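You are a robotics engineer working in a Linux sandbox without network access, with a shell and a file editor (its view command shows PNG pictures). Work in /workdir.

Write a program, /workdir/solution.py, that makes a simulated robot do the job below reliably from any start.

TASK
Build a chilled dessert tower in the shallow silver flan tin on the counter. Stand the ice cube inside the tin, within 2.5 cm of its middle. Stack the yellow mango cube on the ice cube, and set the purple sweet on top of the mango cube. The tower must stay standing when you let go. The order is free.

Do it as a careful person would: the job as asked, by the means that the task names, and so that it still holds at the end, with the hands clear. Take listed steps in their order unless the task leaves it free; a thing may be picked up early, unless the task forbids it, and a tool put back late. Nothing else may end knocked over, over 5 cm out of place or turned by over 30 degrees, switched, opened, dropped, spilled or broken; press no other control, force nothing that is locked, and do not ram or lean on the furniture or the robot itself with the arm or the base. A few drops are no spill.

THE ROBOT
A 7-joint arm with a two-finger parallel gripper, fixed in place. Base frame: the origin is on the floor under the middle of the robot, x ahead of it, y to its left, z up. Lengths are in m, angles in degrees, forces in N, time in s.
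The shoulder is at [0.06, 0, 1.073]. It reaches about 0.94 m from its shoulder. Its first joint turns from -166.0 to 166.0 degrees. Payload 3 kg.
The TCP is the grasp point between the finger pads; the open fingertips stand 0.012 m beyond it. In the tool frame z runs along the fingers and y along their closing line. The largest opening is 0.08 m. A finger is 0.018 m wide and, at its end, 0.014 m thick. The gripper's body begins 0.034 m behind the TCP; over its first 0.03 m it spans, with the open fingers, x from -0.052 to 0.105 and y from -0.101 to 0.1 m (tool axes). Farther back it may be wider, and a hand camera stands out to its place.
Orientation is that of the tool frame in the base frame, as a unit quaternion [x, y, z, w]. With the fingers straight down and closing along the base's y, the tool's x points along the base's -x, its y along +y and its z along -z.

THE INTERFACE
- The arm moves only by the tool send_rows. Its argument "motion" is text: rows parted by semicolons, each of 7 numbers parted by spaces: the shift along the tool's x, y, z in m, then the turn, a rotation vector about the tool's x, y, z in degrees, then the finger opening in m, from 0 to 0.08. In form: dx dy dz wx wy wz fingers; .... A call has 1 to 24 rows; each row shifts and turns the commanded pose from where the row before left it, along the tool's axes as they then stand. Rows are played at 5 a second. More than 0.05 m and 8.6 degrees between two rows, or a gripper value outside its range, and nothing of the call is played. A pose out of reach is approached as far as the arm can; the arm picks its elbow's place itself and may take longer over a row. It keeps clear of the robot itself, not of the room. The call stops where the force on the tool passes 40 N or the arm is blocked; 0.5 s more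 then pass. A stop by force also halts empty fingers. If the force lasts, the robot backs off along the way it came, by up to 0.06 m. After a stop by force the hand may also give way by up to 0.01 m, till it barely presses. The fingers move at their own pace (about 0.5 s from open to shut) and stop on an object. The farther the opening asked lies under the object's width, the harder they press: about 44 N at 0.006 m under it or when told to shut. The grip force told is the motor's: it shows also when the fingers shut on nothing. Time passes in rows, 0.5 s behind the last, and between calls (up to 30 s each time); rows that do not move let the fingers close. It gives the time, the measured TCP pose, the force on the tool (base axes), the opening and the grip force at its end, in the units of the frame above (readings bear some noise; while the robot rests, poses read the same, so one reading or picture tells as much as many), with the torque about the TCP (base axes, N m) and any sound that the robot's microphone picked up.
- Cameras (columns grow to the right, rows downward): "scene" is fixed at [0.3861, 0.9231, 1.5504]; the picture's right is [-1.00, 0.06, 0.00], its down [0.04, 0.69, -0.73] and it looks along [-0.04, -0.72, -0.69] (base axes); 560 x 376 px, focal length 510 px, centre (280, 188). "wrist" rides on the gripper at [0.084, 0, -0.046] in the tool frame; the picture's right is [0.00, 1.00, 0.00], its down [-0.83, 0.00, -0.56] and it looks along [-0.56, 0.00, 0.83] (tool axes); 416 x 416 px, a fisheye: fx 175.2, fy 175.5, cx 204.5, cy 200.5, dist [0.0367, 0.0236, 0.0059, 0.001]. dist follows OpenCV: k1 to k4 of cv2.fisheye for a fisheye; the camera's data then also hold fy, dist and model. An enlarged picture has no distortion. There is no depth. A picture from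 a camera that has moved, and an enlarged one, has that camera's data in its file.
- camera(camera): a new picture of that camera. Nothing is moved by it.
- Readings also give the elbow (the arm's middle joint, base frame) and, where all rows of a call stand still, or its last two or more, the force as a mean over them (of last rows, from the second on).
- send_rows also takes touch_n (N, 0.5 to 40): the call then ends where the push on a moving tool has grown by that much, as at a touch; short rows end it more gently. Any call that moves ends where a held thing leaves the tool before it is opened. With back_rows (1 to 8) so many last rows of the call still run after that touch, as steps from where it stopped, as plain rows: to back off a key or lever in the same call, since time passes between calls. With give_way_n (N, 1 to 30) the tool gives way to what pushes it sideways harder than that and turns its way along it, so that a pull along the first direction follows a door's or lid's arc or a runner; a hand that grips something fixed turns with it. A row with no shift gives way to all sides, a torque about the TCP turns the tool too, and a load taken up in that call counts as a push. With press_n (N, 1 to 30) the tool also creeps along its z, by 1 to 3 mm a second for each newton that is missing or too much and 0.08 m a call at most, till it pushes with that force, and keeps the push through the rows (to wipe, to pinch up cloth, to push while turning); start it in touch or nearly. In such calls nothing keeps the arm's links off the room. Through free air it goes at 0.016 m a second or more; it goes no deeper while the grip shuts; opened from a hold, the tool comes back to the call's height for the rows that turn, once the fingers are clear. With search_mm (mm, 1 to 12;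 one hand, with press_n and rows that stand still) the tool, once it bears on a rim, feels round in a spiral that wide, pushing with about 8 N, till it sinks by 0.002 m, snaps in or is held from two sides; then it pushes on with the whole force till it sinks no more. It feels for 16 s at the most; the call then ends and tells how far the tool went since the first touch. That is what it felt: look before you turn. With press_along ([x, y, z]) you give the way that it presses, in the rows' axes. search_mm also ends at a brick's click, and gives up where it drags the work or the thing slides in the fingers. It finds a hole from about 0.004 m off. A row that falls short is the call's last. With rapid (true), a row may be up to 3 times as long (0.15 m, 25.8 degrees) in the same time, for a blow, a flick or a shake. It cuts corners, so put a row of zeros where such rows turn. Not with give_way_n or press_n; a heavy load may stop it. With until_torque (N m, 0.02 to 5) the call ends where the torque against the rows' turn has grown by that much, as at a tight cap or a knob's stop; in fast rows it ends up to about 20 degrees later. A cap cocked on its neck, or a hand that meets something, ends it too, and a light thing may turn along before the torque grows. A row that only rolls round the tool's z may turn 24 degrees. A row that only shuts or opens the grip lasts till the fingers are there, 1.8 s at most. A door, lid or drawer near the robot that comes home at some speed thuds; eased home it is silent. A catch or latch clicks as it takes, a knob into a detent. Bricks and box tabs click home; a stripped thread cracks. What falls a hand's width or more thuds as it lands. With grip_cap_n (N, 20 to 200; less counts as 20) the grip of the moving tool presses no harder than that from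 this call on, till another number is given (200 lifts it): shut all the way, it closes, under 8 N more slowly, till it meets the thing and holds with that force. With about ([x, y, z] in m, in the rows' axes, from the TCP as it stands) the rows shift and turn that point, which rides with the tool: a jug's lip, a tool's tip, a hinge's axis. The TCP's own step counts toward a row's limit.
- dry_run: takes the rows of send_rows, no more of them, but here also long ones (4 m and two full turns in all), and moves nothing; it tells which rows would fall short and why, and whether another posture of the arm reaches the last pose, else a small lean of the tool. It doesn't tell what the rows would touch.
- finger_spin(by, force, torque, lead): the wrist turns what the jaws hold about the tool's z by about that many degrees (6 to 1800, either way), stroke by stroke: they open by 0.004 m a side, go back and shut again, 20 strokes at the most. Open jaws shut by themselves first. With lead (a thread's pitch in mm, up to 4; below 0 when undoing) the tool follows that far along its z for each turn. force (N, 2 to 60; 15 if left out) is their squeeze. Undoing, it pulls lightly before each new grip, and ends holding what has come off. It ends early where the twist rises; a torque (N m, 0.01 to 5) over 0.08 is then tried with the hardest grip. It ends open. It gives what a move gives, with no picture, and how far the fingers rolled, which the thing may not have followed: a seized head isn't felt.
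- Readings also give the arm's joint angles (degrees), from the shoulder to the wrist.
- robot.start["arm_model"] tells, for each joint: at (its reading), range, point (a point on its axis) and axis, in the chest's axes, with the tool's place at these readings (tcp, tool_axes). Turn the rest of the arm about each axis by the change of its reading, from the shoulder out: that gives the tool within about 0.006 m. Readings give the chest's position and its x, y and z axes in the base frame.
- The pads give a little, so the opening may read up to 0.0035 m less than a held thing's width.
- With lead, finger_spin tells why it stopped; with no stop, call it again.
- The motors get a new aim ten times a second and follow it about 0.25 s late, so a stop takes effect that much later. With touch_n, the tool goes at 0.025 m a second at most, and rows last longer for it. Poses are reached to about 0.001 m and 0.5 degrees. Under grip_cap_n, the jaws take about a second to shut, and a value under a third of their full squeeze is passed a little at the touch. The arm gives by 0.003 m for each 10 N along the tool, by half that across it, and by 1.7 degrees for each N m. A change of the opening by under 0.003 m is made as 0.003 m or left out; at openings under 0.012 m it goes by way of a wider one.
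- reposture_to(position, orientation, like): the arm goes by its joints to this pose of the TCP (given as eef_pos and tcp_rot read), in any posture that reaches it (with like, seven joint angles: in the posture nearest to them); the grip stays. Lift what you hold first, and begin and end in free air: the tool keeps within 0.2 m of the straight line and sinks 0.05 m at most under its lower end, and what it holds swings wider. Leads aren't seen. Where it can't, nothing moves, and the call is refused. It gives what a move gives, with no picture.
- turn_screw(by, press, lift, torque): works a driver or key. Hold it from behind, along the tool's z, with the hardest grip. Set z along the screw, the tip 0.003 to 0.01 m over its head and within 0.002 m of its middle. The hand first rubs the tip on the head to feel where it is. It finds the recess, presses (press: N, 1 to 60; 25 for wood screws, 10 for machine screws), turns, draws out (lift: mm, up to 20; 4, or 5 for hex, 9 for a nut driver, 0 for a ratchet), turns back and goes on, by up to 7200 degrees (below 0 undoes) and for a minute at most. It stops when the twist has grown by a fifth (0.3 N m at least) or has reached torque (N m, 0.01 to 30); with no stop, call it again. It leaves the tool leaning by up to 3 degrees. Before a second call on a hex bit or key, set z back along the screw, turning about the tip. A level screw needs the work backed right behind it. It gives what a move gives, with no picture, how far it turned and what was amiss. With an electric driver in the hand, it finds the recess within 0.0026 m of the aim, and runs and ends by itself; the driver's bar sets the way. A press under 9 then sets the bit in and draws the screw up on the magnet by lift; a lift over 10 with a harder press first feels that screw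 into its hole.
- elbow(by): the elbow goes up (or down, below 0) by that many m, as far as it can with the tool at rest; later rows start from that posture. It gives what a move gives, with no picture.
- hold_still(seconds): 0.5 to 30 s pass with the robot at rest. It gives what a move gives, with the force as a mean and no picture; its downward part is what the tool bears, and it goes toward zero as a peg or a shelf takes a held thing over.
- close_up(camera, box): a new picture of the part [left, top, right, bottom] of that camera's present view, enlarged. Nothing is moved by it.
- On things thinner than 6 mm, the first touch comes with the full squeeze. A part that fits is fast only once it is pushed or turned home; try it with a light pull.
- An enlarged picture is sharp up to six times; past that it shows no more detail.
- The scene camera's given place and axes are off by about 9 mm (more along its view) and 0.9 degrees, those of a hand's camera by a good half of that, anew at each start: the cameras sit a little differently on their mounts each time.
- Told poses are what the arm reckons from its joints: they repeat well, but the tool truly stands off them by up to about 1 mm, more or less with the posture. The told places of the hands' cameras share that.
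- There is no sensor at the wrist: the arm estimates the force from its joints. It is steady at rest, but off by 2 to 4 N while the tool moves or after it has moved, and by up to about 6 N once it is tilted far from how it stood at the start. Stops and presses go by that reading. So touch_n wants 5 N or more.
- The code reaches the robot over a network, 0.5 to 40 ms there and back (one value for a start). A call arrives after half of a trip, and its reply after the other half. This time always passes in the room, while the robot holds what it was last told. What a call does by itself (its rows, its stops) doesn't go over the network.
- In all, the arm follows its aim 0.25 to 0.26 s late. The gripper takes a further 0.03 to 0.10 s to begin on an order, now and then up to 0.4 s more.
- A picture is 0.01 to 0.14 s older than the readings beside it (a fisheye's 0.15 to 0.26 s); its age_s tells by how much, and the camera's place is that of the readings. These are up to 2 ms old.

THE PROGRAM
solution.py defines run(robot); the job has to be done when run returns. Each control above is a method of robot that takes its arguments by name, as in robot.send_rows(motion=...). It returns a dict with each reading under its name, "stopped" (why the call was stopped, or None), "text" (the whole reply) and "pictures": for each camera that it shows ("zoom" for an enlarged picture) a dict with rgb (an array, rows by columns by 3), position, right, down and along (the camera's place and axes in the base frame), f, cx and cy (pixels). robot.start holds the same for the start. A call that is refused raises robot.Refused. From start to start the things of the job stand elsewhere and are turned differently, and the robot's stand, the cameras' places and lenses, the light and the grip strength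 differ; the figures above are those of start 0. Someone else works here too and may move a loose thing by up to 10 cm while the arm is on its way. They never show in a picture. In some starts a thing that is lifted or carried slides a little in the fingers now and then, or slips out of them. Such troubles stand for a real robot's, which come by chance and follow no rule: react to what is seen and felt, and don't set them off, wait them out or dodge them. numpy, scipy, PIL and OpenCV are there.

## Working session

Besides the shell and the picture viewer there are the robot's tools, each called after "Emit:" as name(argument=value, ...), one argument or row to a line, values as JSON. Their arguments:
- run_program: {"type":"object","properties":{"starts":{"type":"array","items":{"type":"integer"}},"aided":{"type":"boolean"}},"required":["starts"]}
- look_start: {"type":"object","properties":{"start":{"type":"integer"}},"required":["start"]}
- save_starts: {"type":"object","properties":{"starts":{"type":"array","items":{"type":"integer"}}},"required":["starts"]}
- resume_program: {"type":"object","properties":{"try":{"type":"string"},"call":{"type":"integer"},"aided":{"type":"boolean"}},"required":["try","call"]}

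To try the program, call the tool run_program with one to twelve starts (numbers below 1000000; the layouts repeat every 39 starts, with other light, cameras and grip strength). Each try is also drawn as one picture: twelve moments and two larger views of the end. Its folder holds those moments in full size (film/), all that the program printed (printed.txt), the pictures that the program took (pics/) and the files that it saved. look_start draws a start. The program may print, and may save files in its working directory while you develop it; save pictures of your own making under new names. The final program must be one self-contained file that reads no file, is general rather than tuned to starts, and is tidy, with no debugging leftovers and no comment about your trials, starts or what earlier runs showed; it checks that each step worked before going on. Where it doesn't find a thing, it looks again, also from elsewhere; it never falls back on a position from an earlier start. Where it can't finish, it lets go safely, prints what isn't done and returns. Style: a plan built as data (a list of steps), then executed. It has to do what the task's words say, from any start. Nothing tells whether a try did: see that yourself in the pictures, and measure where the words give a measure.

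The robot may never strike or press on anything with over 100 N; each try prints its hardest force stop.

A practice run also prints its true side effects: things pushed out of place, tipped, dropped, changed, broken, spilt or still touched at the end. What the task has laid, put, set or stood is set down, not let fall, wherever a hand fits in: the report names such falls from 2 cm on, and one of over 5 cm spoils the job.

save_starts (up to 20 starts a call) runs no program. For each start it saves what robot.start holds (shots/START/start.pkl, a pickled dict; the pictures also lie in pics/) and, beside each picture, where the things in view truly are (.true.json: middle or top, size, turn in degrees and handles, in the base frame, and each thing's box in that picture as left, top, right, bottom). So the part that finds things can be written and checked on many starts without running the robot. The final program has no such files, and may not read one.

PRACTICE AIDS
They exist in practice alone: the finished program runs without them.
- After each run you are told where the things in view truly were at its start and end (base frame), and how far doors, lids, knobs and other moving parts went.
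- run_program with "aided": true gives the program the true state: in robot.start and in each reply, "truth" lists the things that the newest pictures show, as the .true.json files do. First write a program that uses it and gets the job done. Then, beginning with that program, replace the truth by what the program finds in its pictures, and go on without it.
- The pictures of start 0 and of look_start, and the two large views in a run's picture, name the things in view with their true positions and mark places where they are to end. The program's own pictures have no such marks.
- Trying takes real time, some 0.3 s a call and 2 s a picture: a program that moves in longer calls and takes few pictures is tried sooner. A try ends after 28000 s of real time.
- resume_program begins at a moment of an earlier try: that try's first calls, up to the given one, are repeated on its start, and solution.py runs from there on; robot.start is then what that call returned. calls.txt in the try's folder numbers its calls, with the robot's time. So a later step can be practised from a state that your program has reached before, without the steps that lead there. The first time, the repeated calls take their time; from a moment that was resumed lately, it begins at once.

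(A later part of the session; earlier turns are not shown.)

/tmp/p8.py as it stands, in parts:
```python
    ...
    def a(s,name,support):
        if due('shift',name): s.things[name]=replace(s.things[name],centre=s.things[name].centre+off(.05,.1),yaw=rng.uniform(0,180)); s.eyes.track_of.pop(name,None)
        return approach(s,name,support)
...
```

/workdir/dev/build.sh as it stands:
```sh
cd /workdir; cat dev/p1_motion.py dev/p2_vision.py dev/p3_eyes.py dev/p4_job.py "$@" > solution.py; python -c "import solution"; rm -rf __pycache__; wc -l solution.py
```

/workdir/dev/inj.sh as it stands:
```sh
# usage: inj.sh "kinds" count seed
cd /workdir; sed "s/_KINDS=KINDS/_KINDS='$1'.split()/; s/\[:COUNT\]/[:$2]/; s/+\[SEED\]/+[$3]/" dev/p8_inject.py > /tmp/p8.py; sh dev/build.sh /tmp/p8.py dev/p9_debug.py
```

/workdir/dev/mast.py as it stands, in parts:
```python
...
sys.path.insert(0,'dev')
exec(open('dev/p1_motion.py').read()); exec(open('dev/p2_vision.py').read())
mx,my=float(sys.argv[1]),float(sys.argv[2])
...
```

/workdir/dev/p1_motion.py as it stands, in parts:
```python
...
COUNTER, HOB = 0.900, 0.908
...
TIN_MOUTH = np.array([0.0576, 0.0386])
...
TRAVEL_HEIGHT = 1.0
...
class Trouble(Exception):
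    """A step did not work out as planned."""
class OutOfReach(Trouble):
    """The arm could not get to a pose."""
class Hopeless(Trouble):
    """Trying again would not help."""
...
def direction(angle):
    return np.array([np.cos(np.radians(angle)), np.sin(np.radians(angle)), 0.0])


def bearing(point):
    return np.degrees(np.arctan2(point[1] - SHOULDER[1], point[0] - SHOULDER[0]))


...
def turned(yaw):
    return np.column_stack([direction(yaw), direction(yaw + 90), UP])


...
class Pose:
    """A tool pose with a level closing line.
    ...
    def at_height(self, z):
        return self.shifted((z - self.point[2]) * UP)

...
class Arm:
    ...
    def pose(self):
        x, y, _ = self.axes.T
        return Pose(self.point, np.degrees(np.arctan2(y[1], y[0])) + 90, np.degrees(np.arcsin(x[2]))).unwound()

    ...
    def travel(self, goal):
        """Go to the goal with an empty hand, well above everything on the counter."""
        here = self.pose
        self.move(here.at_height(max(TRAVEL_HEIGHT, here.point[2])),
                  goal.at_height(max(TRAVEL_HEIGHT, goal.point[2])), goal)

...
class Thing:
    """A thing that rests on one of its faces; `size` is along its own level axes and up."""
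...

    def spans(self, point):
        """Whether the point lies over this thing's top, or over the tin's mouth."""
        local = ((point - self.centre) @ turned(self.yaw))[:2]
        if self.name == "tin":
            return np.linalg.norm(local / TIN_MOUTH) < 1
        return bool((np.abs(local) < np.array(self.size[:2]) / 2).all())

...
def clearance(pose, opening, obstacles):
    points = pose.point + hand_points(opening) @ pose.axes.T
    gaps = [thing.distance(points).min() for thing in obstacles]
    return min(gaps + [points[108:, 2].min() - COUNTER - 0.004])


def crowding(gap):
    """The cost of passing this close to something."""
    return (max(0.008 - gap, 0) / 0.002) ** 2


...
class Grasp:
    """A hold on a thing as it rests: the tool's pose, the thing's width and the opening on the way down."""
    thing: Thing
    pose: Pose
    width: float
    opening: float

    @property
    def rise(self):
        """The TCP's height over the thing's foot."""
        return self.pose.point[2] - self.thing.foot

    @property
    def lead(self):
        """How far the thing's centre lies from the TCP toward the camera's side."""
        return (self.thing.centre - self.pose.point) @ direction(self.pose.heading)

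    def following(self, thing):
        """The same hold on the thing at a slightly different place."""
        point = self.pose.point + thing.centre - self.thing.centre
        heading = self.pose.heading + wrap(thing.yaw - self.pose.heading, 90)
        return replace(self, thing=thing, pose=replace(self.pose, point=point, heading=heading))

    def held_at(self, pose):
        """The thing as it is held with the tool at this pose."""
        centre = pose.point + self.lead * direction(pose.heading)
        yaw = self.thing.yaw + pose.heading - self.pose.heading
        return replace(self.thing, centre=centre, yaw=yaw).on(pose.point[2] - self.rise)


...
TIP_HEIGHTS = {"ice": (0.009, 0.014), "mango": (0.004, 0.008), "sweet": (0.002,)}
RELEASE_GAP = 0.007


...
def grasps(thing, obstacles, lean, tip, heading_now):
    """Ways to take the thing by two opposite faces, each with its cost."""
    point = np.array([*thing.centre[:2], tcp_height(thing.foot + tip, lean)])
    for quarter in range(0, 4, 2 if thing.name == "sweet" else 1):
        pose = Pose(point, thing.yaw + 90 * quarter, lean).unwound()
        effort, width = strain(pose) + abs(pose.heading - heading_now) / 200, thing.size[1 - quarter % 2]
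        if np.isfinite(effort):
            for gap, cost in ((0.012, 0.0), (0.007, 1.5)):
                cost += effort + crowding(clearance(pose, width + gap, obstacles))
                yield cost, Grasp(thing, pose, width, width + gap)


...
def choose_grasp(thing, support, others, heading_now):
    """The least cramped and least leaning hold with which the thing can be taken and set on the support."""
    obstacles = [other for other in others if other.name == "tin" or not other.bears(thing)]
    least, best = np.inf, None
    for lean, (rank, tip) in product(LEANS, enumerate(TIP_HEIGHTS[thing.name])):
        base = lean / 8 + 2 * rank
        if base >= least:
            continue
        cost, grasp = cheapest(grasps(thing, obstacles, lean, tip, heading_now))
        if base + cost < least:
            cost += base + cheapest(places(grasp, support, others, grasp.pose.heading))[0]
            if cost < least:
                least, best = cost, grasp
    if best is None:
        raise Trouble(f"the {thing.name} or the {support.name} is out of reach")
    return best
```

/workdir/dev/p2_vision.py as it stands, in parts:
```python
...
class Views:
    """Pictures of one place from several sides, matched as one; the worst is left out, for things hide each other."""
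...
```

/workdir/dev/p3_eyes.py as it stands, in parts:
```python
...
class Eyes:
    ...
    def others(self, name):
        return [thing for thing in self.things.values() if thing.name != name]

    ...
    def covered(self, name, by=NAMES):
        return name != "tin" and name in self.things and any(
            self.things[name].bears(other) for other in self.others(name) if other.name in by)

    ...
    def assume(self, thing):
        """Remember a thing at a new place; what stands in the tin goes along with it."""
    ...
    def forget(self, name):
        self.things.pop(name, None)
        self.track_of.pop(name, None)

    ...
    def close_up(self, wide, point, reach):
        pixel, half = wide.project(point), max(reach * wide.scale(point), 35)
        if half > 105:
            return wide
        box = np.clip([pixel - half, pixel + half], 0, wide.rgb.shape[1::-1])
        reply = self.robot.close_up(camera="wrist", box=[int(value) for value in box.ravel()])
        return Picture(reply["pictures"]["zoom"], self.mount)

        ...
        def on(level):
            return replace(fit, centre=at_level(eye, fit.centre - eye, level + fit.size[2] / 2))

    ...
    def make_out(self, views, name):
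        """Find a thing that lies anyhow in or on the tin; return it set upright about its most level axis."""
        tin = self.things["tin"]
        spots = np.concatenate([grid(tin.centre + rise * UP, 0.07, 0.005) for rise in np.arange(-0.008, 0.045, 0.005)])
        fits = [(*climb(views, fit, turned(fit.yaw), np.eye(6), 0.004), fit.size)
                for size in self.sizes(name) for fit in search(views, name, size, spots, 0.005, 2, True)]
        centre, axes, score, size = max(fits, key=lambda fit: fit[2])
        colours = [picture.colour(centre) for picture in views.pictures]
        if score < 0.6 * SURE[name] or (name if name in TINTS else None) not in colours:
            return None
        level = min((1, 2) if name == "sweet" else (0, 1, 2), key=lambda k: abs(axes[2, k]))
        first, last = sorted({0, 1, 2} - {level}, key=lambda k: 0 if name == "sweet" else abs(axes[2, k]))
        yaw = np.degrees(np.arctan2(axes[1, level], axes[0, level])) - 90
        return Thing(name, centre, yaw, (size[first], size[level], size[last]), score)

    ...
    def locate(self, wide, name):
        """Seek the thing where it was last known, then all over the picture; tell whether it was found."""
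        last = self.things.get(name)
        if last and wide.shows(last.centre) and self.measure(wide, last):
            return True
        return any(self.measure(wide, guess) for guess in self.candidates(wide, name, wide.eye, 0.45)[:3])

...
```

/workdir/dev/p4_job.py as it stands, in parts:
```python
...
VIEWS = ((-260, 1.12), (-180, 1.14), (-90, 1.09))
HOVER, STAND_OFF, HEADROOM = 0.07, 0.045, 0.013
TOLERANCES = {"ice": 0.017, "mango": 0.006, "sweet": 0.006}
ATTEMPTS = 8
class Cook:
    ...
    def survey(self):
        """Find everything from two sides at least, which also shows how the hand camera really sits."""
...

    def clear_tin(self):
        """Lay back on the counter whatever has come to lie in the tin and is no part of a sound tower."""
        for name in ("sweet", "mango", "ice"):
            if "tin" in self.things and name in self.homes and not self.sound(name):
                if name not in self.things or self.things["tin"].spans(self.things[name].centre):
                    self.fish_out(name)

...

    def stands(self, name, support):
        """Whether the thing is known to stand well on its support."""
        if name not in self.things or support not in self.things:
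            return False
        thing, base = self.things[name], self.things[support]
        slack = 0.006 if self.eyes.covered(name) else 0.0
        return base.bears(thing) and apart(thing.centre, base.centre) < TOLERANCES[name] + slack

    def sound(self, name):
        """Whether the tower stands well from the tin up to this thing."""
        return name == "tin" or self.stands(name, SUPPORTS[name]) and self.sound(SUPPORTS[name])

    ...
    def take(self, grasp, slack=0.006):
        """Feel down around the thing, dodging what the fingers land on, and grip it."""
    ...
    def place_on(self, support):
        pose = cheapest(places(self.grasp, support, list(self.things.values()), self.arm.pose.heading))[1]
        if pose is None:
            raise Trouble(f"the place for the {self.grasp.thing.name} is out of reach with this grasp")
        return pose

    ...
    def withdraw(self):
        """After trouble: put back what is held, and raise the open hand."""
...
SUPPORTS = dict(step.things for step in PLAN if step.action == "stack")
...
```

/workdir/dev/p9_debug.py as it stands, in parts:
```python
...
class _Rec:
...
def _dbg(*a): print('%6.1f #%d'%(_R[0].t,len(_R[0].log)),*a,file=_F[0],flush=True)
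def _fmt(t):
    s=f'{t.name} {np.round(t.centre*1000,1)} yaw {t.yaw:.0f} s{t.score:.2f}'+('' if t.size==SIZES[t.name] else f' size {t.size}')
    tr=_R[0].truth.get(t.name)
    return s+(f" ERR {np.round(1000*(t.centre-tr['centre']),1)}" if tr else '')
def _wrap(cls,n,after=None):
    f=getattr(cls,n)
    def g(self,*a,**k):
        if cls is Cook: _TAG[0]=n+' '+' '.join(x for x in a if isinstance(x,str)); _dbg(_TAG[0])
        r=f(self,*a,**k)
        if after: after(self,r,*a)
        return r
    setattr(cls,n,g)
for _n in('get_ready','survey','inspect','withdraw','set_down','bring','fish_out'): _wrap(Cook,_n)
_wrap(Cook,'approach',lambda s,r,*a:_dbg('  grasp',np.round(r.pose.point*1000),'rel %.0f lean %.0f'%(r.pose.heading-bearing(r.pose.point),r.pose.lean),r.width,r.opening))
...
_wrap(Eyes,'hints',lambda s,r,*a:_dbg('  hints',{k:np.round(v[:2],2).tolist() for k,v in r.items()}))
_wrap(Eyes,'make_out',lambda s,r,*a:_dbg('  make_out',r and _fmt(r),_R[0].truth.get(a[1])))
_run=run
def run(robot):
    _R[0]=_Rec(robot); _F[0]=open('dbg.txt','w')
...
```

Emit:
run_program(
  starts=[5,6,8,10,12,13,20,28,31,3],
  aided=true,
)

```text
start 5: the program ran to its end; ended at 907 s after 501 calls; force stops 0; side effects: sweet was dropped, not set down; picture: runs/022_start5/film.png
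truly, at the start (base frame, m): ice cube middle [0.431, 0.548, 0.913], turned -3.0 degrees; llanera top [0.569, 0.648, 0.904], turned -17.0 degrees; frozen mango chunk middle [0.519, 0.328, 0.91], turned -75.0 degrees; milk sweet middle [0.722, 0.441, 0.906], turned 49.0 degrees
truly, at the end (base frame, m): ice cube middle [0.569, 0.648, 0.917], turned -28.0 degrees; llanera top [0.569, 0.648, 0.904], turned -17.0 degrees; frozen mango chunk middle [0.569, 0.649, 0.94], turned -25.0 degrees; milk sweet middle [0.598, 0.655, 0.914], turned 125.0 degrees; flan mould middle [0.569, 0.648, 0.918], turned -17.0 degrees; calamansi middle [0.662, 0.554, 0.913], turned -135.0 degrees; middle hob right knob middle [0.19, 0.828, 0.917], turned to 0.0 degrees (shut 0.0, open 160.0)
truly, parts that move: middle hob right knob turns from 0 (shut) to 160 (open) degrees: 0 at the start, 0 to 0 on the way, 0 at the end; middle hob left knob turns from 0 (shut) to 160 (open) degrees: 0 at the start, 0 to 0 on the way, 0 at the end
inject [('drop_top', 'sweet'), ('drop_near', 'ice')]
Trouble: a move was stopped (injected drop).
Trouble: a move was stopped (injected drop).
Trouble: the sweet or the sweet is out of reach.
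Trouble: the sweet or the sweet is out of reach.
Trouble: the sweet or the sweet is out of reach.
Trouble: the sweet or the sweet is out of reach.
Trouble: the sweet or the sweet is out of reach.
Trouble: the sweet or the sweet is out of reach.
Not done: setting the sweet on the mango
t 906.8 calls 501

start 6: the program ran to its end; ended at 492 s after 378 calls; force stops 0; side effects: sweet was dropped, not set down; picture: runs/022_start6/film.png
truly, at the start (base frame, m): ice cube middle [0.32, 0.411, 0.913], turned -165.0 degrees; llanera top [0.434, 0.567, 0.904], turned 57.0 degrees; frozen mango chunk middle [0.605, 0.284, 0.91], turned -27.0 degrees; milk sweet middle [0.641, 0.322, 0.906], turned -89.0 degrees; flan mould middle [0.434, 0.567, 0.918], turned 57.0 degrees; calamansi middle [0.571, 0.43, 0.913], turned -135.0 degrees
truly, at the end (base frame, m): ice cube middle [0.424, 0.584, 0.917], turned 145.0 degrees; llanera top [0.427, 0.568, 0.904], turned 56.0 degrees; frozen mango chunk middle [0.425, 0.584, 0.94], turned 45.0 degrees; milk sweet middle [0.406, 0.549, 0.91], turned 103.0 degrees; flan mould middle [0.427, 0.568, 0.918], turned 56.0 degrees; calamansi middle [0.571, 0.43, 0.913], turned -135.0 degrees; middle hob right knob middle [0.119, 0.828, 0.917], turned to 0.0 degrees (shut 0.0, open 160.0)
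truly, parts that move: far hob left knob turns from 0 (shut) to 160 (open) degrees: 0 at the start, 0 to 0 on the way, 0 at the end; middle hob right knob turns from 0 (shut) to 160 (open) degrees: 0 at the start, 0 to 0 on the way, 0 at the end; middle hob left knob turns from 0 (shut) to 160 (open) degrees: 0 at the start, 0 to 0 on the way, 0 at the end
inject [('drop_top', 'ice'), ('drop_top', 'sweet')]
Trouble: a move was stopped (injected drop).
Trouble: the fingers do not get down around the ice.
Trouble: the fingers do not get down around the ice.
Trouble: the fingers do not get down around the ice.
Trouble: the fingers do not get down around the ice.
Trouble: a move was stopped (injected drop).
Trouble: the fingers do not get down around the sweet.
Trouble: the fingers do not get down around the sweet.
Not done: setting the sweet on the mango
t 492.4 calls 378

start 8: the program ran to its end; ended at 250 s after 175 calls; force stops 0; side effects: none; picture: runs/022_start8/film.png
truly, at the start (base frame, m): ice cube middle [0.058, 0.559, 0.913], turned -12.0 degrees; llanera top [0.089, 0.848, 0.904], turned -13.0 degrees; frozen mango chunk middle [0.23, 0.77, 0.91], turned 59.0 degrees; milk sweet middle [0.013, 0.683, 0.906], turned 108.0 degrees
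truly, at the end (base frame, m): ice cube middle [0.076, 0.852, 0.917], turned 77.0 degrees; llanera top [0.088, 0.848, 0.904], turned -14.0 degrees; frozen mango chunk middle [0.076, 0.854, 0.94], turned 77.0 degrees; milk sweet middle [0.076, 0.853, 0.956], turned 77.0 degrees; flan mould middle [0.088, 0.848, 0.918], turned -14.0 degrees; calamansi middle [0.1, 0.93, 0.913], turned -90.0 degrees
truly, parts that move: far hob left knob turns from 0 (shut) to 160 (open) degrees: 0 at the start, 0 to 0 on the way, 0 at the end
inject [('place_off', 'ice'), ('drop_top', 'sweet')]
Trouble: a move was stopped (injected drop).
Done: the tower stands in the tin.
t 249.4 calls 175

start 10: the program ran to its end; ended at 247 s after 190 calls; force stops 0; side effects: none; picture: runs/022_start10/film.png
truly, at the start (base frame, m): ice cube middle [0.404, 0.6, 0.913], turned 176.0 degrees; llanera top [0.429, 0.271, 0.904], turned 52.0 degrees; frozen mango chunk middle [0.67, 0.302, 0.91], turned -99.0 degrees; milk sweet middle [0.561, 0.242, 0.906], turned 85.0 degrees; flan mould middle [0.429, 0.271, 0.918], turned 52.0 degrees
truly, at the end (base frame, m): ice cube middle [0.417, 0.277, 0.917], turned -121.0 degrees; llanera top [0.429, 0.271, 0.904], turned 52.0 degrees; frozen mango chunk middle [0.418, 0.277, 0.94], turned 149.0 degrees; milk sweet middle [0.42, 0.277, 0.956], turned 58.0 degrees; flan mould middle [0.429, 0.271, 0.918], turned 52.0 degrees; calamansi middle [0.602, 0.461, 0.913], turned -135.0 degrees
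truly, parts that move: middle hob right knob turns from 0 (shut) to 160 (open) degrees: 0 at the start, 0 to 0 on the way, 0 at the end; far hob left knob turns from 0 (shut) to 160 (open) degrees: 0 at the start, 0 to 0 on the way, 0 at the end
inject [('drop_top', 'ice'), ('place_off', 'sweet')]
Trouble: a move was stopped (injected drop).
Trouble: the sweet does not stand well on the mango.
Done: the tower stands in the tin.
t 246.2 calls 190

start 12: the program ran to its end; ended at 303 s after 212 calls; force stops 0; side effects: none; picture: runs/022_start12/film.png
truly, at the start (base frame, m): ice cube middle [0.633, 0.489, 0.913], turned -102.0 degrees; llanera top [0.593, 0.634, 0.904], turned -148.0 degrees; frozen mango chunk middle [0.774, 0.414, 0.91], turned -151.0 degrees; milk sweet middle [0.445, 0.262, 0.906], turned 43.0 degrees; flan mould middle [0.593, 0.634, 0.918], turned -148.0 degrees; calamansi middle [0.699, 0.557, 0.913], turned -135.0 degrees
truly, at the end (base frame, m): ice cube middle [0.593, 0.634, 0.917], turned 22.0 degrees; frozen mango chunk middle [0.594, 0.634, 0.94], turned -158.0 degrees; milk sweet middle [0.594, 0.632, 0.956], turned 22.0 degrees; flan mould middle [0.593, 0.634, 0.918], turned -148.0 degrees; calamansi middle [0.699, 0.557, 0.913], turned -135.0 degrees
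truly, parts that move: far hob left knob turns from 0 (shut) to 160 (open) degrees: 0 at the start, 0 to 0 on the way, 0 at the end
inject [('drop_top', 'mango'), ('drop_near', 'ice')]
Trouble: a move was stopped (injected drop).
Trouble: a move was stopped (injected drop).
Done: the tower stands in the tin.
t 302.6 calls 212

start 13: the program ran to its end; ended at 1376 s after 830 calls; force stops 0; side effects: none; picture: runs/022_start13/film.png
truly, at the start (base frame, m): ice cube middle [0.346, 0.337, 0.913], turned -60.0 degrees; llanera top [0.369, 0.43, 0.904], turned -54.0 degrees; frozen mango chunk middle [0.465, 0.354, 0.91], turned 72.0 degrees; milk sweet middle [0.313, 0.37, 0.906], turned -149.0 degrees; flan mould middle [0.369, 0.43, 0.918], turned -54.0 degrees; calamansi middle [0.539, 0.398, 0.913], turned -135.0 degrees
truly, at the end (base frame, m): ice cube middle [0.366, 0.45, 0.917], turned -143.0 degrees; llanera top [0.367, 0.438, 0.904], turned -54.0 degrees; frozen mango chunk middle [0.366, 0.45, 0.94], turned 37.0 degrees; milk sweet middle [0.349, 0.471, 0.932], turned -151.0 degrees; flan mould middle [0.367, 0.438, 0.918], turned -54.0 degrees; calamansi middle [0.539, 0.398, 0.913], turned -135.0 degrees; middle hob right knob middle [0.084, 0.793, 0.917], turned to 0.0 degrees (shut 0.0, open 160.0)
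truly, parts that move: middle hob right knob turns from 0 (shut) to 160 (open) degrees: 0 at the start, 0 to 0 on the way, 0 at the end; middle hob left knob turns from 0 (shut) to 160 (open) degrees: 0 at the start, 0 to 0 on the way, 0 at the end; far hob left knob turns from 0 (shut) to 160 (open) degrees: 0 at the start, 0 to 0 on the way, 0 at the end
inject [('place_off', 'sweet'), ('place_off', 'ice')]
Trouble: the ice does not stand well on the tin.
Trouble: the sweet does not stand well on the mango.
Trouble: the fingers do not get down around the sweet.
Trouble: the fingers do not get down around the sweet.
Trouble: the fingers do not get down around the sweet.
Trouble: the fingers do not get down around the sweet.
Trouble: the fingers do not get down around the sweet.
Trouble: the fingers do not get down around the sweet.
Not done: setting the sweet on the mango
t 1376.3 calls 830

start 20: the program ran to its end; ended at 587 s after 412 calls; force stops 0; side effects: none; picture: runs/022_start20/film.png
truly, at the start (base frame, m): ice cube middle [0.479, 0.513, 0.913], turned -6.0 degrees; llanera top [0.61, 0.37, 0.904], turned -71.0 degrees; frozen mango chunk middle [0.799, 0.351, 0.91], turned -24.0 degrees; milk sweet middle [0.698, 0.279, 0.906], turned 21.0 degrees
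truly, at the end (base frame, m): ice cube middle [0.606, 0.378, 0.917], turned -71.0 degrees; llanera top [0.611, 0.371, 0.904], turned -71.0 degrees; frozen mango chunk middle [0.607, 0.377, 0.944], turned -152.0 degrees; milk sweet middle [0.618, 0.35, 0.91], turned 22.0 degrees; flan mould middle [0.611, 0.371, 0.918], turned -71.0 degrees; calamansi middle [0.664, 0.552, 0.913], turned -135.0 degrees
truly, parts that move: middle hob right knob turns from 0 (shut) to 160 (open) degrees: 0 at the start, 0 to 0 on the way, 0 at the end; far hob left knob turns from 0 (shut) to 160 (open) degrees: 0 at the start, 0 to 0 on the way, 0 at the end
inject [('drop_near', 'mango'), ('place_off', 'sweet')]
Trouble: a move was stopped (injected drop).
Trouble: the sweet does not stand well on the mango.
Trouble: the fingers do not get down around the sweet.
Trouble: the fingers do not get down around the sweet.
Trouble: the fingers do not get down around the sweet.
Trouble: the fingers do not get down around the sweet.
Trouble: the fingers do not get down around the sweet.
Trouble: the fingers do not get down around the sweet.
Not done: setting the mango on the ice; setting the sweet on the mango
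t 587.0 calls 412

start 28: the program ran to its end; ended at 1565 s after 1045 calls; force stops 0; side effects: none; picture: runs/022_start28/film.png
truly, at the start (base frame, m): ice cube middle [0.373, 0.443, 0.913], turned 171.0 degrees; llanera top [0.709, 0.494, 0.904], turned 100.0 degrees; frozen mango chunk middle [0.651, 0.61, 0.91], turned -180.0 degrees; milk sweet middle [0.44, 0.485, 0.906], turned -126.0 degrees; calamansi middle [0.607, 0.539, 0.913], turned -135.0 degrees
truly, at the end (base frame, m): ice cube middle [0.696, 0.462, 0.917], turned -161.0 degrees; llanera top [0.696, 0.462, 0.904], turned 110.0 degrees; frozen mango chunk middle [0.697, 0.462, 0.942], turned 110.0 degrees; milk sweet middle [0.696, 0.462, 0.96], turned -162.0 degrees; flan mould middle [0.696, 0.462, 0.918], turned 110.0 degrees; calamansi middle [0.607, 0.539, 0.913], turned -135.0 degrees
truly, parts that move: middle hob right knob turns from 0 (shut) to 160 (open) degrees: 0 at the start, 0 to 0 on the way, 0 at the end; middle hob left knob turns from 0 (shut) to 160 (open) degrees: 0 at the start, 0 to 0 on the way, 0 at the end
inject [('place_off', 'sweet'), ('place_off', 'mango')]
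Trouble: the mango does not stand well on the ice.
Trouble: the fingers do not get down around the mango.
Trouble: the fingers do not get down around the mango.
Trouble: the fingers do not get down around the mango.
Trouble: the fingers do not get down around the mango.
Trouble: something is in the way of the ice.
Trouble: the sweet does not stand well on the mango.
Done: the tower stands in the tin.
t 1564.3 calls 1045

start 31: the program ran to its end; ended at 627 s after 463 calls; force stops 0; side effects: none; picture: runs/022_start31/film.png
truly, at the start (base frame, m): ice cube middle [0.487, 0.411, 0.913], turned 20.0 degrees; llanera top [0.369, 0.447, 0.904], turned -41.0 degrees; frozen mango chunk middle [0.788, 0.447, 0.91], turned -171.0 degrees; milk sweet middle [0.679, 0.308, 0.906], turned 105.0 degrees; flan mould middle [0.369, 0.447, 0.918], turned -41.0 degrees; calamansi middle [0.6, 0.617, 0.913], turned -135.0 degrees
truly, at the end (base frame, m): ice cube middle [0.38, 0.438, 0.917], turned -42.0 degrees; llanera top [0.375, 0.444, 0.904], turned -40.0 degrees; frozen mango chunk middle [0.361, 0.463, 0.916], turned -129.0 degrees; milk sweet middle [0.679, 0.308, 0.906], turned 105.0 degrees; flan mould middle [0.375, 0.444, 0.918], turned -40.0 degrees; calamansi middle [0.6, 0.617, 0.913], turned -135.0 degrees
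truly, parts that move: far hob left knob turns from 0 (shut) to 160 (open) degrees: 0 at the start, 0 to 0 on the way, 0 at the end; middle hob right knob turns from 0 (shut) to 160 (open) degrees: 0 at the start, 0 to 0 on the way, 0 at the end; middle hob left knob turns from 0 (shut) to 160 (open) degrees: 0 at the start, 0 to 0 on the way, 0 at the end
inject [('drop_top', 'mango'), ('place_off', 'ice')]
Trouble: the ice does not stand well on the tin.
Trouble: a move was stopped (injected drop).
Trouble: the fingers do not get down around the mango.
Trouble: the fingers do not get down around the mango.
Trouble: the fingers do not get down around the mango.
Trouble: the fingers do not get down around the mango.
Trouble: the fingers do not get down around the mango.
Trouble: the fingers do not get down around the mango.
Not done: setting the mango on the ice; setting the sweet on the mango
t 627.2 calls 463

start 3: the program ran to its end; ended at 217 s after 168 calls; force stops 0; side effects: none; picture: runs/022_start3/film.png
truly, at the start (base frame, m): ice cube middle [0.5, 0.609, 0.913], turned -169.0 degrees; llanera top [0.484, 0.459, 0.904], turned -117.0 degrees; frozen mango chunk middle [0.661, 0.374, 0.91], turned -66.0 degrees; milk sweet middle [0.377, 0.421, 0.906], turned -177.0 degrees; middle hob right knob middle [0.19, 0.828, 0.917], turned to 0.0 degrees (shut 0.0, open 160.0); middle hob left knob middle [0.121, 0.897, 0.917], turned to 0.0 degrees (shut 0.0, open 160.0)
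truly, at the end (base frame, m): ice cube middle [0.498, 0.466, 0.917], turned -116.0 degrees; llanera top [0.486, 0.46, 0.904], turned -117.0 degrees; frozen mango chunk middle [0.498, 0.466, 0.94], turned -26.0 degrees; milk sweet middle [0.498, 0.465, 0.956], turned 154.0 degrees; flan mould middle [0.486, 0.46, 0.918], turned -117.0 degrees; calamansi middle [0.656, 0.56, 0.913], turned -135.0 degrees
truly, parts that move: middle hob right knob turns from 0 (shut) to 160 (open) degrees: 0 at the start, 0 to 0 on the way, 0 at the end; middle hob left knob turns from 0 (shut) to 160 (open) degrees: 0 at the start, 0 to 0 on the way, 0 at the end
inject [('place_off', 'mango'), ('place_off', 'ice')]
Trouble: the mango does not stand well on the ice.
Done: the tower stands in the tin.
t 216.2 calls 168
```

```bash
cd /workdir && for s in 6 13 20 31 28 5; do echo == $s; grep -A8 -E ' make_out' runs/022_start$s/dbg.txt | grep -E 'make_out|feel|width' | head -10 | sed "s/'name': '[a-z ]*', //; s/'size': [^]]*\], //; s/, 'foot_top.*//" | cut -c1-210; done; python - <<'E'
import cv2,numpy as np,pickle
ims=[]
for s in (6,13,20,31,28):
    st,log=pickle.load(open(f'runs/022_start{s}/log.pkl','rb'))
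    z=[r['pictures'].get('zoom') for n,tag,kw,r in log if r.get('pictures') and tag.startswith('fish') and 'zoom' in r['pictures']]
    if s==13: z=z[4:]
    if s==20: z=z[4:]
    if s==31: z=z[4:]
    ims.append(np.hstack([cv2.resize(p['rgb'][:,:,::-1],(280,280)) for p in z[:4]]))
cv2.imwrite('dev/a.png',np.vstack(ims))
E
```

```text
== 6
  96.2 #81   make_out ice [431.3 583.7 916.7] yaw 57 s0.83 ERR [ 0.3  0.7 -0.3] {'centre': [0.431, 0.583, 0.917], 'yaw': 147.0, 'tilt': 0
 106.2 #85   feel True [-0.3  0.4 23.2] [-0.7, 0.4, 2.0]
 110.3 #89   feel True [ 0.1  0.1 23.3] [-0.7, -0.5, 2.2]
 113.2 #92   feel True [-0.8 -0.2 23.3] [-1.3, 0.1, -0.1]
 118.4 #97   feel True [-0.2 -0.1 22.8] [-1.0, 0.1, 1.6]
 149.7 #123   make_out ice [431.  585.  915.9] yaw -33 s0.82 ERR [-0.   1.  -1.1] {'centre': [0.431, 0.584, 0.917], 'yaw': 147.0, 'tilt': 0
 158.4 #126   feel True [ 0.1 -0.2 18.9] [-0.9, 0.5, 1.0]
 162.4 #130   feel True [-0.2  0.7 19.1] [-0.3, 0.2, 1.7]
 167.5 #135   feel True [-0.2  0.2 18.8] [0.0, -0.1, 1.7]
 170.7 #138   feel True [ 0.3 -0.1 18.7] [-0.5, 0.4, 0.4]
== 13
 291.7 #210   make_out sweet [347.1 471.  932.8] yaw 36 s0.57 ERR [ 0.1  1.  -1.2] {'centre': [0.347, 0.47, 0.934], 'yaw': -148.0, 'tilt': 143
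 304.1 #214   feel True [-0.1 -0.5 21.2] [-0.7, 1.2, 2.3]
 308.3 #218   feel True [-0.2 -0.1 21.2] [-1.4, 2.1, 0.6]
 312.5 #222   feel True [ 0.   0.5 21.1] [-1.2, 0.9, 1.7]
 315.9 #225   feel True [-0.3  0.1 21.2] [-2.0, 0.4, 2.2]
 501.2 #326   make_out sweet [347.5 471.4 933.3] yaw 37 s0.56 ERR [-0.5  1.4 -0.7] {'centre': [0.348, 0.47, 0.934], 'yaw': -149.0, 'tilt': 142
 516.3 #330   feel True [ 0.1  0.3 20.7] [-1.7, -0.2, 2.9]
 520.2 #334   feel True [-0.   0.2 20.5] [-1.2, 1.2, 2.5]
 524.0 #338   feel True [ 0.3  0.4 20.9] [-2.1, 0.9, 1.7]
 528.5 #342   feel True [ 0.  -0.1 20.6] [-1.2, -0.2, 1.2]
== 20
 204.3 #155   make_out sweet [618.5 349.3 908.3] yaw 22 s0.46 ERR [ 0.5  0.3 -1.7] {'centre': [0.618, 0.349, 0.91], 'yaw': 22.0, 'tilt': 0
 222.8 #160   feel True [ 0.4  0.1 53.9] [-0.6, 2.5, 0.5]
 227.7 #165   feel True [ 1.   0.1 53.8] [1.7, 3.1, 2.2]
 231.9 #169   feel True [ 0.7 -0.3 53.9] [-0.9, 1.0, 1.3]
 236.2 #173   feel True [ 0.8  0.2 53.9] [-1.9, 1.4, 0.8]
 272.2 #202   make_out sweet [617.9 349.3 909.3] yaw 22 s0.46 ERR [-0.1 -0.7 -0.7] {'centre': [0.618, 0.35, 0.91], 'yaw': 22.0, 'tilt': 0
 288.9 #207   feel True [ 0.2 -0.2 53.2] [-0.4, 2.8, 1.4]
 293.1 #211   feel True [ 0.7 -0.2 53.1] [0.3, 2.0, 3.2]
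 297.3 #215   feel True [ 0.8  0.5 53. ] [1.2, 2.6, 1.5]
 301.6 #219   feel True [ 0.9 -0.4 52.6] [-1.7, 1.5, 1.5]
== 31
 207.8 #160   make_out mango [363.9 462.  914.9] yaw -41 s0.60 size (0.02, 0.028, 0.024) ERR [ 0.9  1.  -1.1] {'centre': [0.363, 0.461, 0.916], 'yaw': -131.0, 'tilt': 90
 220.8 #164   feel True [-0.   0.9 29.1] [0.5, -0.2, 0.5]
 226.1 #169   feel True [ 0.1  0.6 28.4] [-0.2, 1.3, -0.4]
 230.3 #173   feel True [-0.1  1.2 28.6] [-0.3, -0.3, 2.0]
 235.6 #178   feel True [ 0.3  0.6 28.8] [-0.7, 1.1, 1.0]
 299.7 #228   make_out mango [363.5 461.7 914.4] yaw -40 s0.61 size (0.02, 0.028, 0.024) ERR [ 0.5  1.7 -1.6] {'centre': [0.363, 0.46, 0.916], 'yaw': -130.0, 'tilt': 90
 311.4 #231   feel True [ 0.6  1.  29.4] [0.0, 0.7, 0.8]
 316.6 #236   feel True [-0.4  1.2 29.1] [0.4, 0.4, 1.0]
 321.0 #240   feel True [ 0.3  1.2 29.2] [1.4, -0.1, 0.9]
 325.3 #244   feel True [-0.3  0.7 29.2] [-0.4, 0.1, 1.1]
== 28
 257.5 #183   make_out mango [706.7 468.7 915.8] yaw -84 s0.47 size (0.02, 0.028, 0.024) ERR [-0.3 -2.3 -0.2] {'centre': [0.707, 0.471, 0.916], 'yaw': -173.0, 'tilt': 90
 277.5 #189   feel True [ 0.6 -0.3 27.3] [-0.5, 0.7, 0.5]
 282.8 #194   feel True [-0.3  0.2 27.7] [-0.8, -0.3, 1.2]
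 287.2 #198   feel True [ 0.7  0.4 27.2] [-1.5, -0.5, 0.5]
 291.9 #202   feel True [-0.2 -0.4 27.5] [-1.0, 0.1, 1.6]
 463.2 #322   make_out mango [706.9 468.8 914.4] yaw -83 s0.49 size (0.02, 0.028, 0.024) ERR [-0.1 -2.2 -1.6] {'centre': [0.707, 0.471, 0.916], 'yaw': -173.0, 'tilt': 90
 484.3 #327   feel True [-0.6 -0.1 24.7] [-0.9, 0.5, 0.0]
 488.7 #331   feel True [ 0.5 -0.6 24.6] [-0.5, -0.3, 1.1]
 493.6 #335   feel True [ 0.1 -0.3 17.3] [-0.9, -0.1, -0.1]
 497.0 #338   feel True [-0.5  0.3 17.6] [-2.1, -0.6, -0.7]
== 5
 328.0 #210   make_out sweet [597.  654.6 912.5] yaw -235 s0.40 size (0.034, 0.013, 0.02) ERR [-1.  -0.4 -1.5] {'centre': [0.598, 0.655, 0.914], 'yaw': 125.0, 'tilt': 90
 511.8 #300   make_out sweet [597.2 654.9 928.7] yaw -236 s0.28 size (0.034, 0.013, 0.02) ERR [-0.8 -0.1 14.7] {'centre': [0.598, 0.655, 0.914], 'yaw': 125.0, 'tilt': 90
 555.9 #323   make_out sweet [596.9 655.3 929.9] yaw -236 s0.29 size (0.034, 0.013, 0.02) ERR [-1.1  0.3 15.9] {'centre': [0.598, 0.655, 0.914], 'yaw': 125.0, 'tilt': 90
 638.1 #365   make_out sweet [596.7 654.8 912.9] yaw -236 s0.40 size (0.034, 0.013, 0.02) ERR [-1.3 -0.2 -1.1] {'centre': [0.598, 0.655, 0.914], 'yaw': 125.0, 'tilt': 90
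 716.2 #406   make_out sweet [597.1 654.3 912.8] yaw -236 s0.40 size (0.034, 0.013, 0.02) ERR [-0.9 -0.7 -1.2] {'centre': [0.598, 0.655, 0.914], 'yaw': 125.0, 'tilt': 90
 897.6 #498   make_out sweet [596.8 654.8 912.4] yaw -235 s0.39 size (0.034, 0.013, 0.02) ERR [-1.2 -0.2 -1.6] {'centre': [0.598, 0.655, 0.914], 'yaw': 125.0, 'tilt': 90
```

View /workdir/dev/a.png

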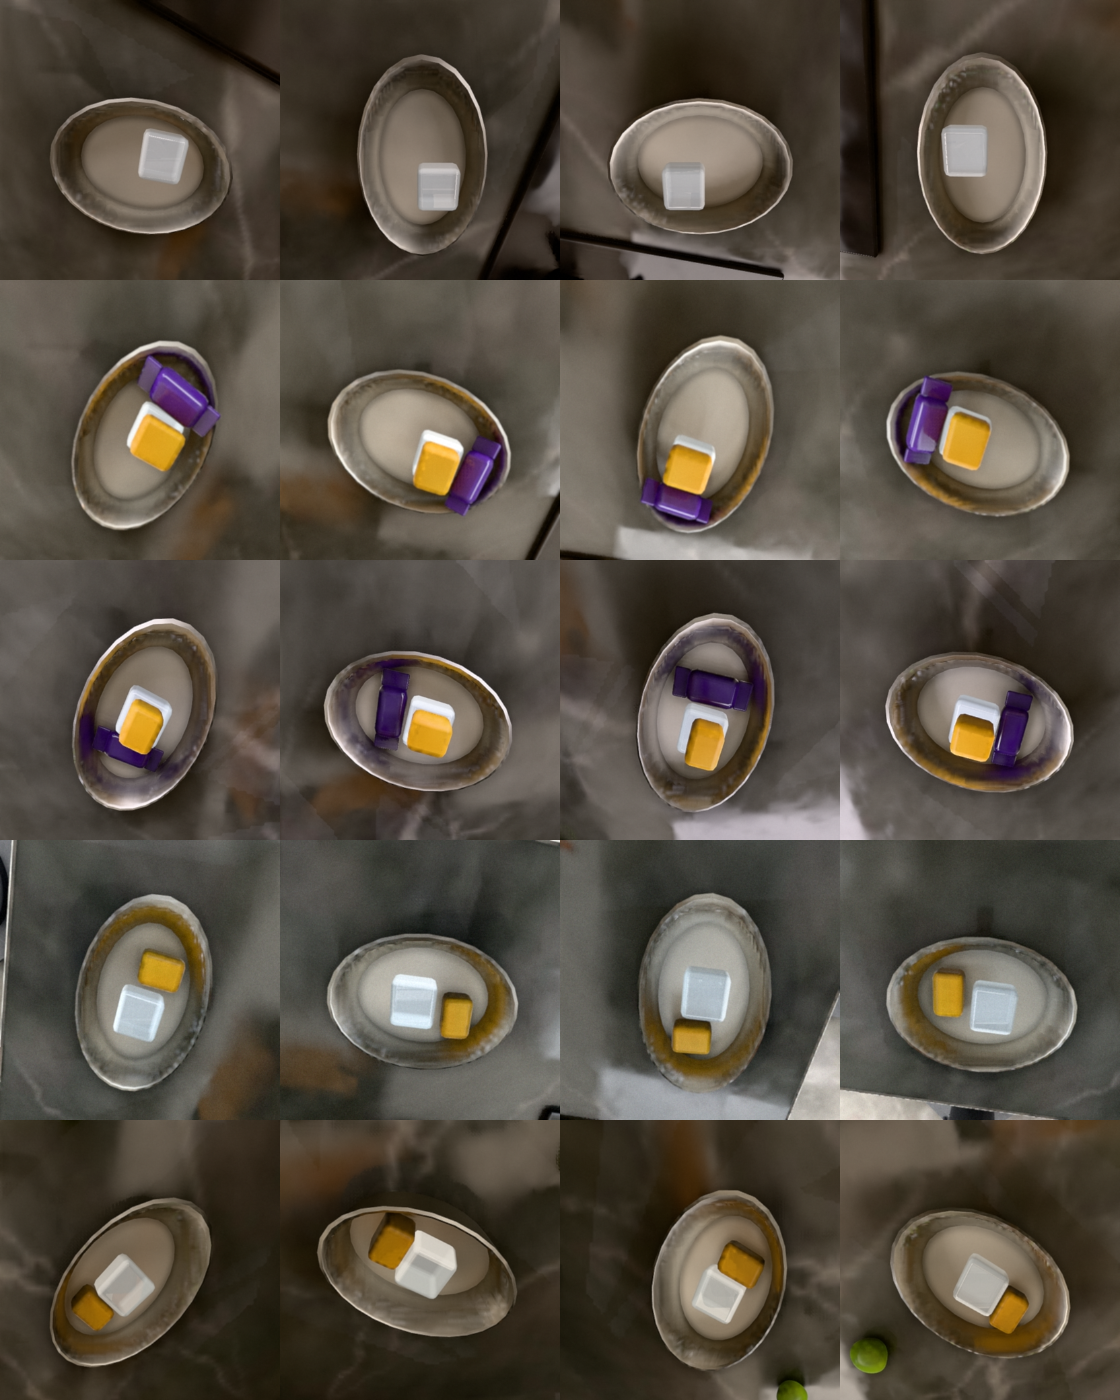

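```bash
cd /workdir && python - <<'E'
def sub(path,old,new):
    s=open(path).read(); assert s.count(old)==1,(path,old,s.count(old)); open(path,'w').write(s.replace(old,new))
M='dev/p1_motion.py'; P='dev/p4_job.py'
sub(M,'''            for gap, cost in ((0.012, 0.0), (0.007, 1.5)):
                cost += effort + crowding(clearance(pose, width + gap, obstacles))
                yield cost, Grasp(thing, pose, width, width + gap)
''','''            for gap, shift, cost in SQUEEZES:
                shifted = pose.shifted(shift * direction(pose.heading))
                room = clearance(shifted, width + gap, obstacles)
                yield cost + effort + crowding(room), Grasp(thing, shifted, width, width + gap, room)
                if crowding(room) < 1:
                    break
''')
sub(M,'''RELEASE_GAP = 0.007
''','''# Ways to fit the fingers in: spare opening, shift off the thing's middle, and cost.
SQUEEZES = ((0.012, 0.0, 0), (0.007, 0.0, 1.5), (0.006, 0.004, 6), (0.006, -0.004, 6),
            (0.005, 0.008, 10), (0.005, -0.008, 10))
RELEASE_GAP = 0.007
''')
sub(M,'''    """A hold on a thing as it rests: the tool's pose, the thing's width and the opening on the way down."""''','''    """A hold on a resting thing: the tool's pose, the thing's width, the opening to come with and its clearance."""''')
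sub(M,'''    opening: float

''','''    opening: float
    room: float

''')
sub(M,'''f"the {thing.name} or the {support.name} is out of reach"''','''f"the {thing.name}, or the place for it, is out of reach"''')
s=open(P).read()
a=s.index('    def clear_tin(self):'); b=s.index('    def stands(self')
s=s[:a]+'''    def in_tin(self, name):
        return name in self.things and self.things["tin"].distance_past_rim(self.things[name].centre) < 0.005

    def strays(self):
        """The handled things that are missing, or lie in the tin without being part of a sound tower."""
        return [name for name in self.homes if "tin" in self.things
                and (name not in self.things or self.in_tin(name) and not self.sound(name))]

    def clear_tin(self):
        """Lay back on the counter what lies astray in the tin, after whatever bars the way to it."""
        if self.strays():
            for _ in range(len(SUPPORTS) + 1):
                self.peer()
                strays = [name for name in self.strays() if name in self.things]
                if not strays:
                    break
                self.lay_back(max(self.ways_out(), key=lambda grasp: min(grasp.room, 0.001)
                                  + 0.002 * (grasp.thing.name in strays)))
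                if not self.strays():
                    break
            self.survey()

    def peer(self):
        """Look into the tin from four sides, and make out what lies open in it."""
        eyes, middle, pictures = self.eyes, self.things["tin"].centre, []
        for heading in bearing(middle) + np.array([-260, -180, -90, 0]):
            with suppress(OutOfReach):
                self.arm.travel(Pose(middle - STAND_OFF * direction(heading), heading).at_height(PEERING_HEIGHT))
            wide = eyes.wide()
            eyes.locate(wide, "tin")
            pictures.append(eyes.close_up(wide, middle, 0.08))
        for name in reversed(self.homes):
            if name not in self.things or self.in_tin(name) and not eyes.covered(name):
                eyes.make_out(Views(pictures), name)

    def pad(self, name):
        """A stand-in support, level with the counter, where the thing was first picked up."""
        return self.homes[name].on(COUNTER - self.homes[name].size[2])

    def ways_out(self):
        """A grasp for each thing that lies open in the tin and within reach."""
        ways = []
        for name in self.homes:
            if self.in_tin(name) and not self.eyes.covered(name):
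                with suppress(OutOfReach):
                    ways.append(choose_grasp(self.things[name], self.pad(name), self.eyes.others(name),
                                             self.arm.pose.heading))
        if not ways:
            raise Hopeless("what lies in the tin is out of reach")
        return ways

    def lay_back(self, grasp):
        self.arm.opening = grasp.opening
        self.arm.travel(grasp.pose.at_height(TRAVEL_HEIGHT - 0.02))
        self.take(grasp, slack=0.01)
        place = self.place_on(self.pad(grasp.thing.name))
        self.grasp = replace(self.grasp, thing=self.grasp.held_at(place), pose=place)
        self.withdraw()

'''+s[b:]
s=s.replace('''self.things["tin"].distance_past_rim(self.things[name].centre) < 0.005''','''self.things["tin"].spans(self.things[name].centre, 0.01)''')
open(P,'w').write(s)
sub(P,'HOVER, STAND_OFF, HEADROOM = 0.07, 0.045, 0.013','PEERING_HEIGHT = 1.06\nHOVER, STAND_OFF, HEADROOM = 0.07, 0.045, 0.013')
sub(P,'"ice": 0.017','"ice": 0.020')
sub(P,'slack = 0.006 if self.eyes.covered(name)','slack = 0.004 if self.eyes.covered(name)')
sub(M,'''    def spans(self, point):
        """Whether the point lies over this thing's top, or over the tin's mouth."""
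        local = ((point - self.centre) @ turned(self.yaw))[:2]
        if self.name == "tin":
            return np.linalg.norm(local / TIN_MOUTH) < 1
        return bool((np.abs(local) < np.array(self.size[:2]) / 2).all())''','''    def spans(self, point, margin=0.0):
        """Whether the point lies over this thing's top, or over the tin's mouth."""
        local = ((point - self.centre) @ turned(self.yaw))[:2]
        if self.name == "tin":
            return np.linalg.norm(local / (TIN_MOUTH + margin)) < 1
        return bool((np.abs(local) < np.array(self.size[:2]) / 2 + margin).all())''')
sub(M,'raise Trouble(f"the {thing.name}, or','raise OutOfReach(f"the {thing.name}, or')
Y='dev/p3_eyes.py'
sub(Y,'''        """Find a thing that lies anyhow in or on the tin; return it set upright about its most level axis."""''','''        """Seek a thing that lies anyhow in or on the tin; remember it as upright about its most level axis."""''')
sub(Y,'''not in colours:
            return None''','''not in colours:
            self.forget(name)
            return''')
sub(Y,'''        return Thing(name, centre, yaw, (size[first], size[level], size[last]), score)''','''        self.assume(Thing(name, centre, yaw, (size[first], size[level], size[last]), score))''')
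D='dev/p9_debug.py'
sub(D,"'fish_out')","'peer','lay_back')")
sub(D,"r and _fmt(r),_R[0]","a[1] in s.things and _fmt(s.things[a[1]]),_R[0]")
sub(D,"_run=run\n","_wrap(Cook,'ways_out',lambda s,r,*a:_dbg('  ways',[(g.thing.name,round(g.room*1000,1),round(g.lead*1000),round(g.pose.heading),g.pose.lean) for g in r]))\n_run=run\n")
E
sh dev/inj.sh "drop_near drop_top place_off" 2 1
```

```text
1300 solution.py
```

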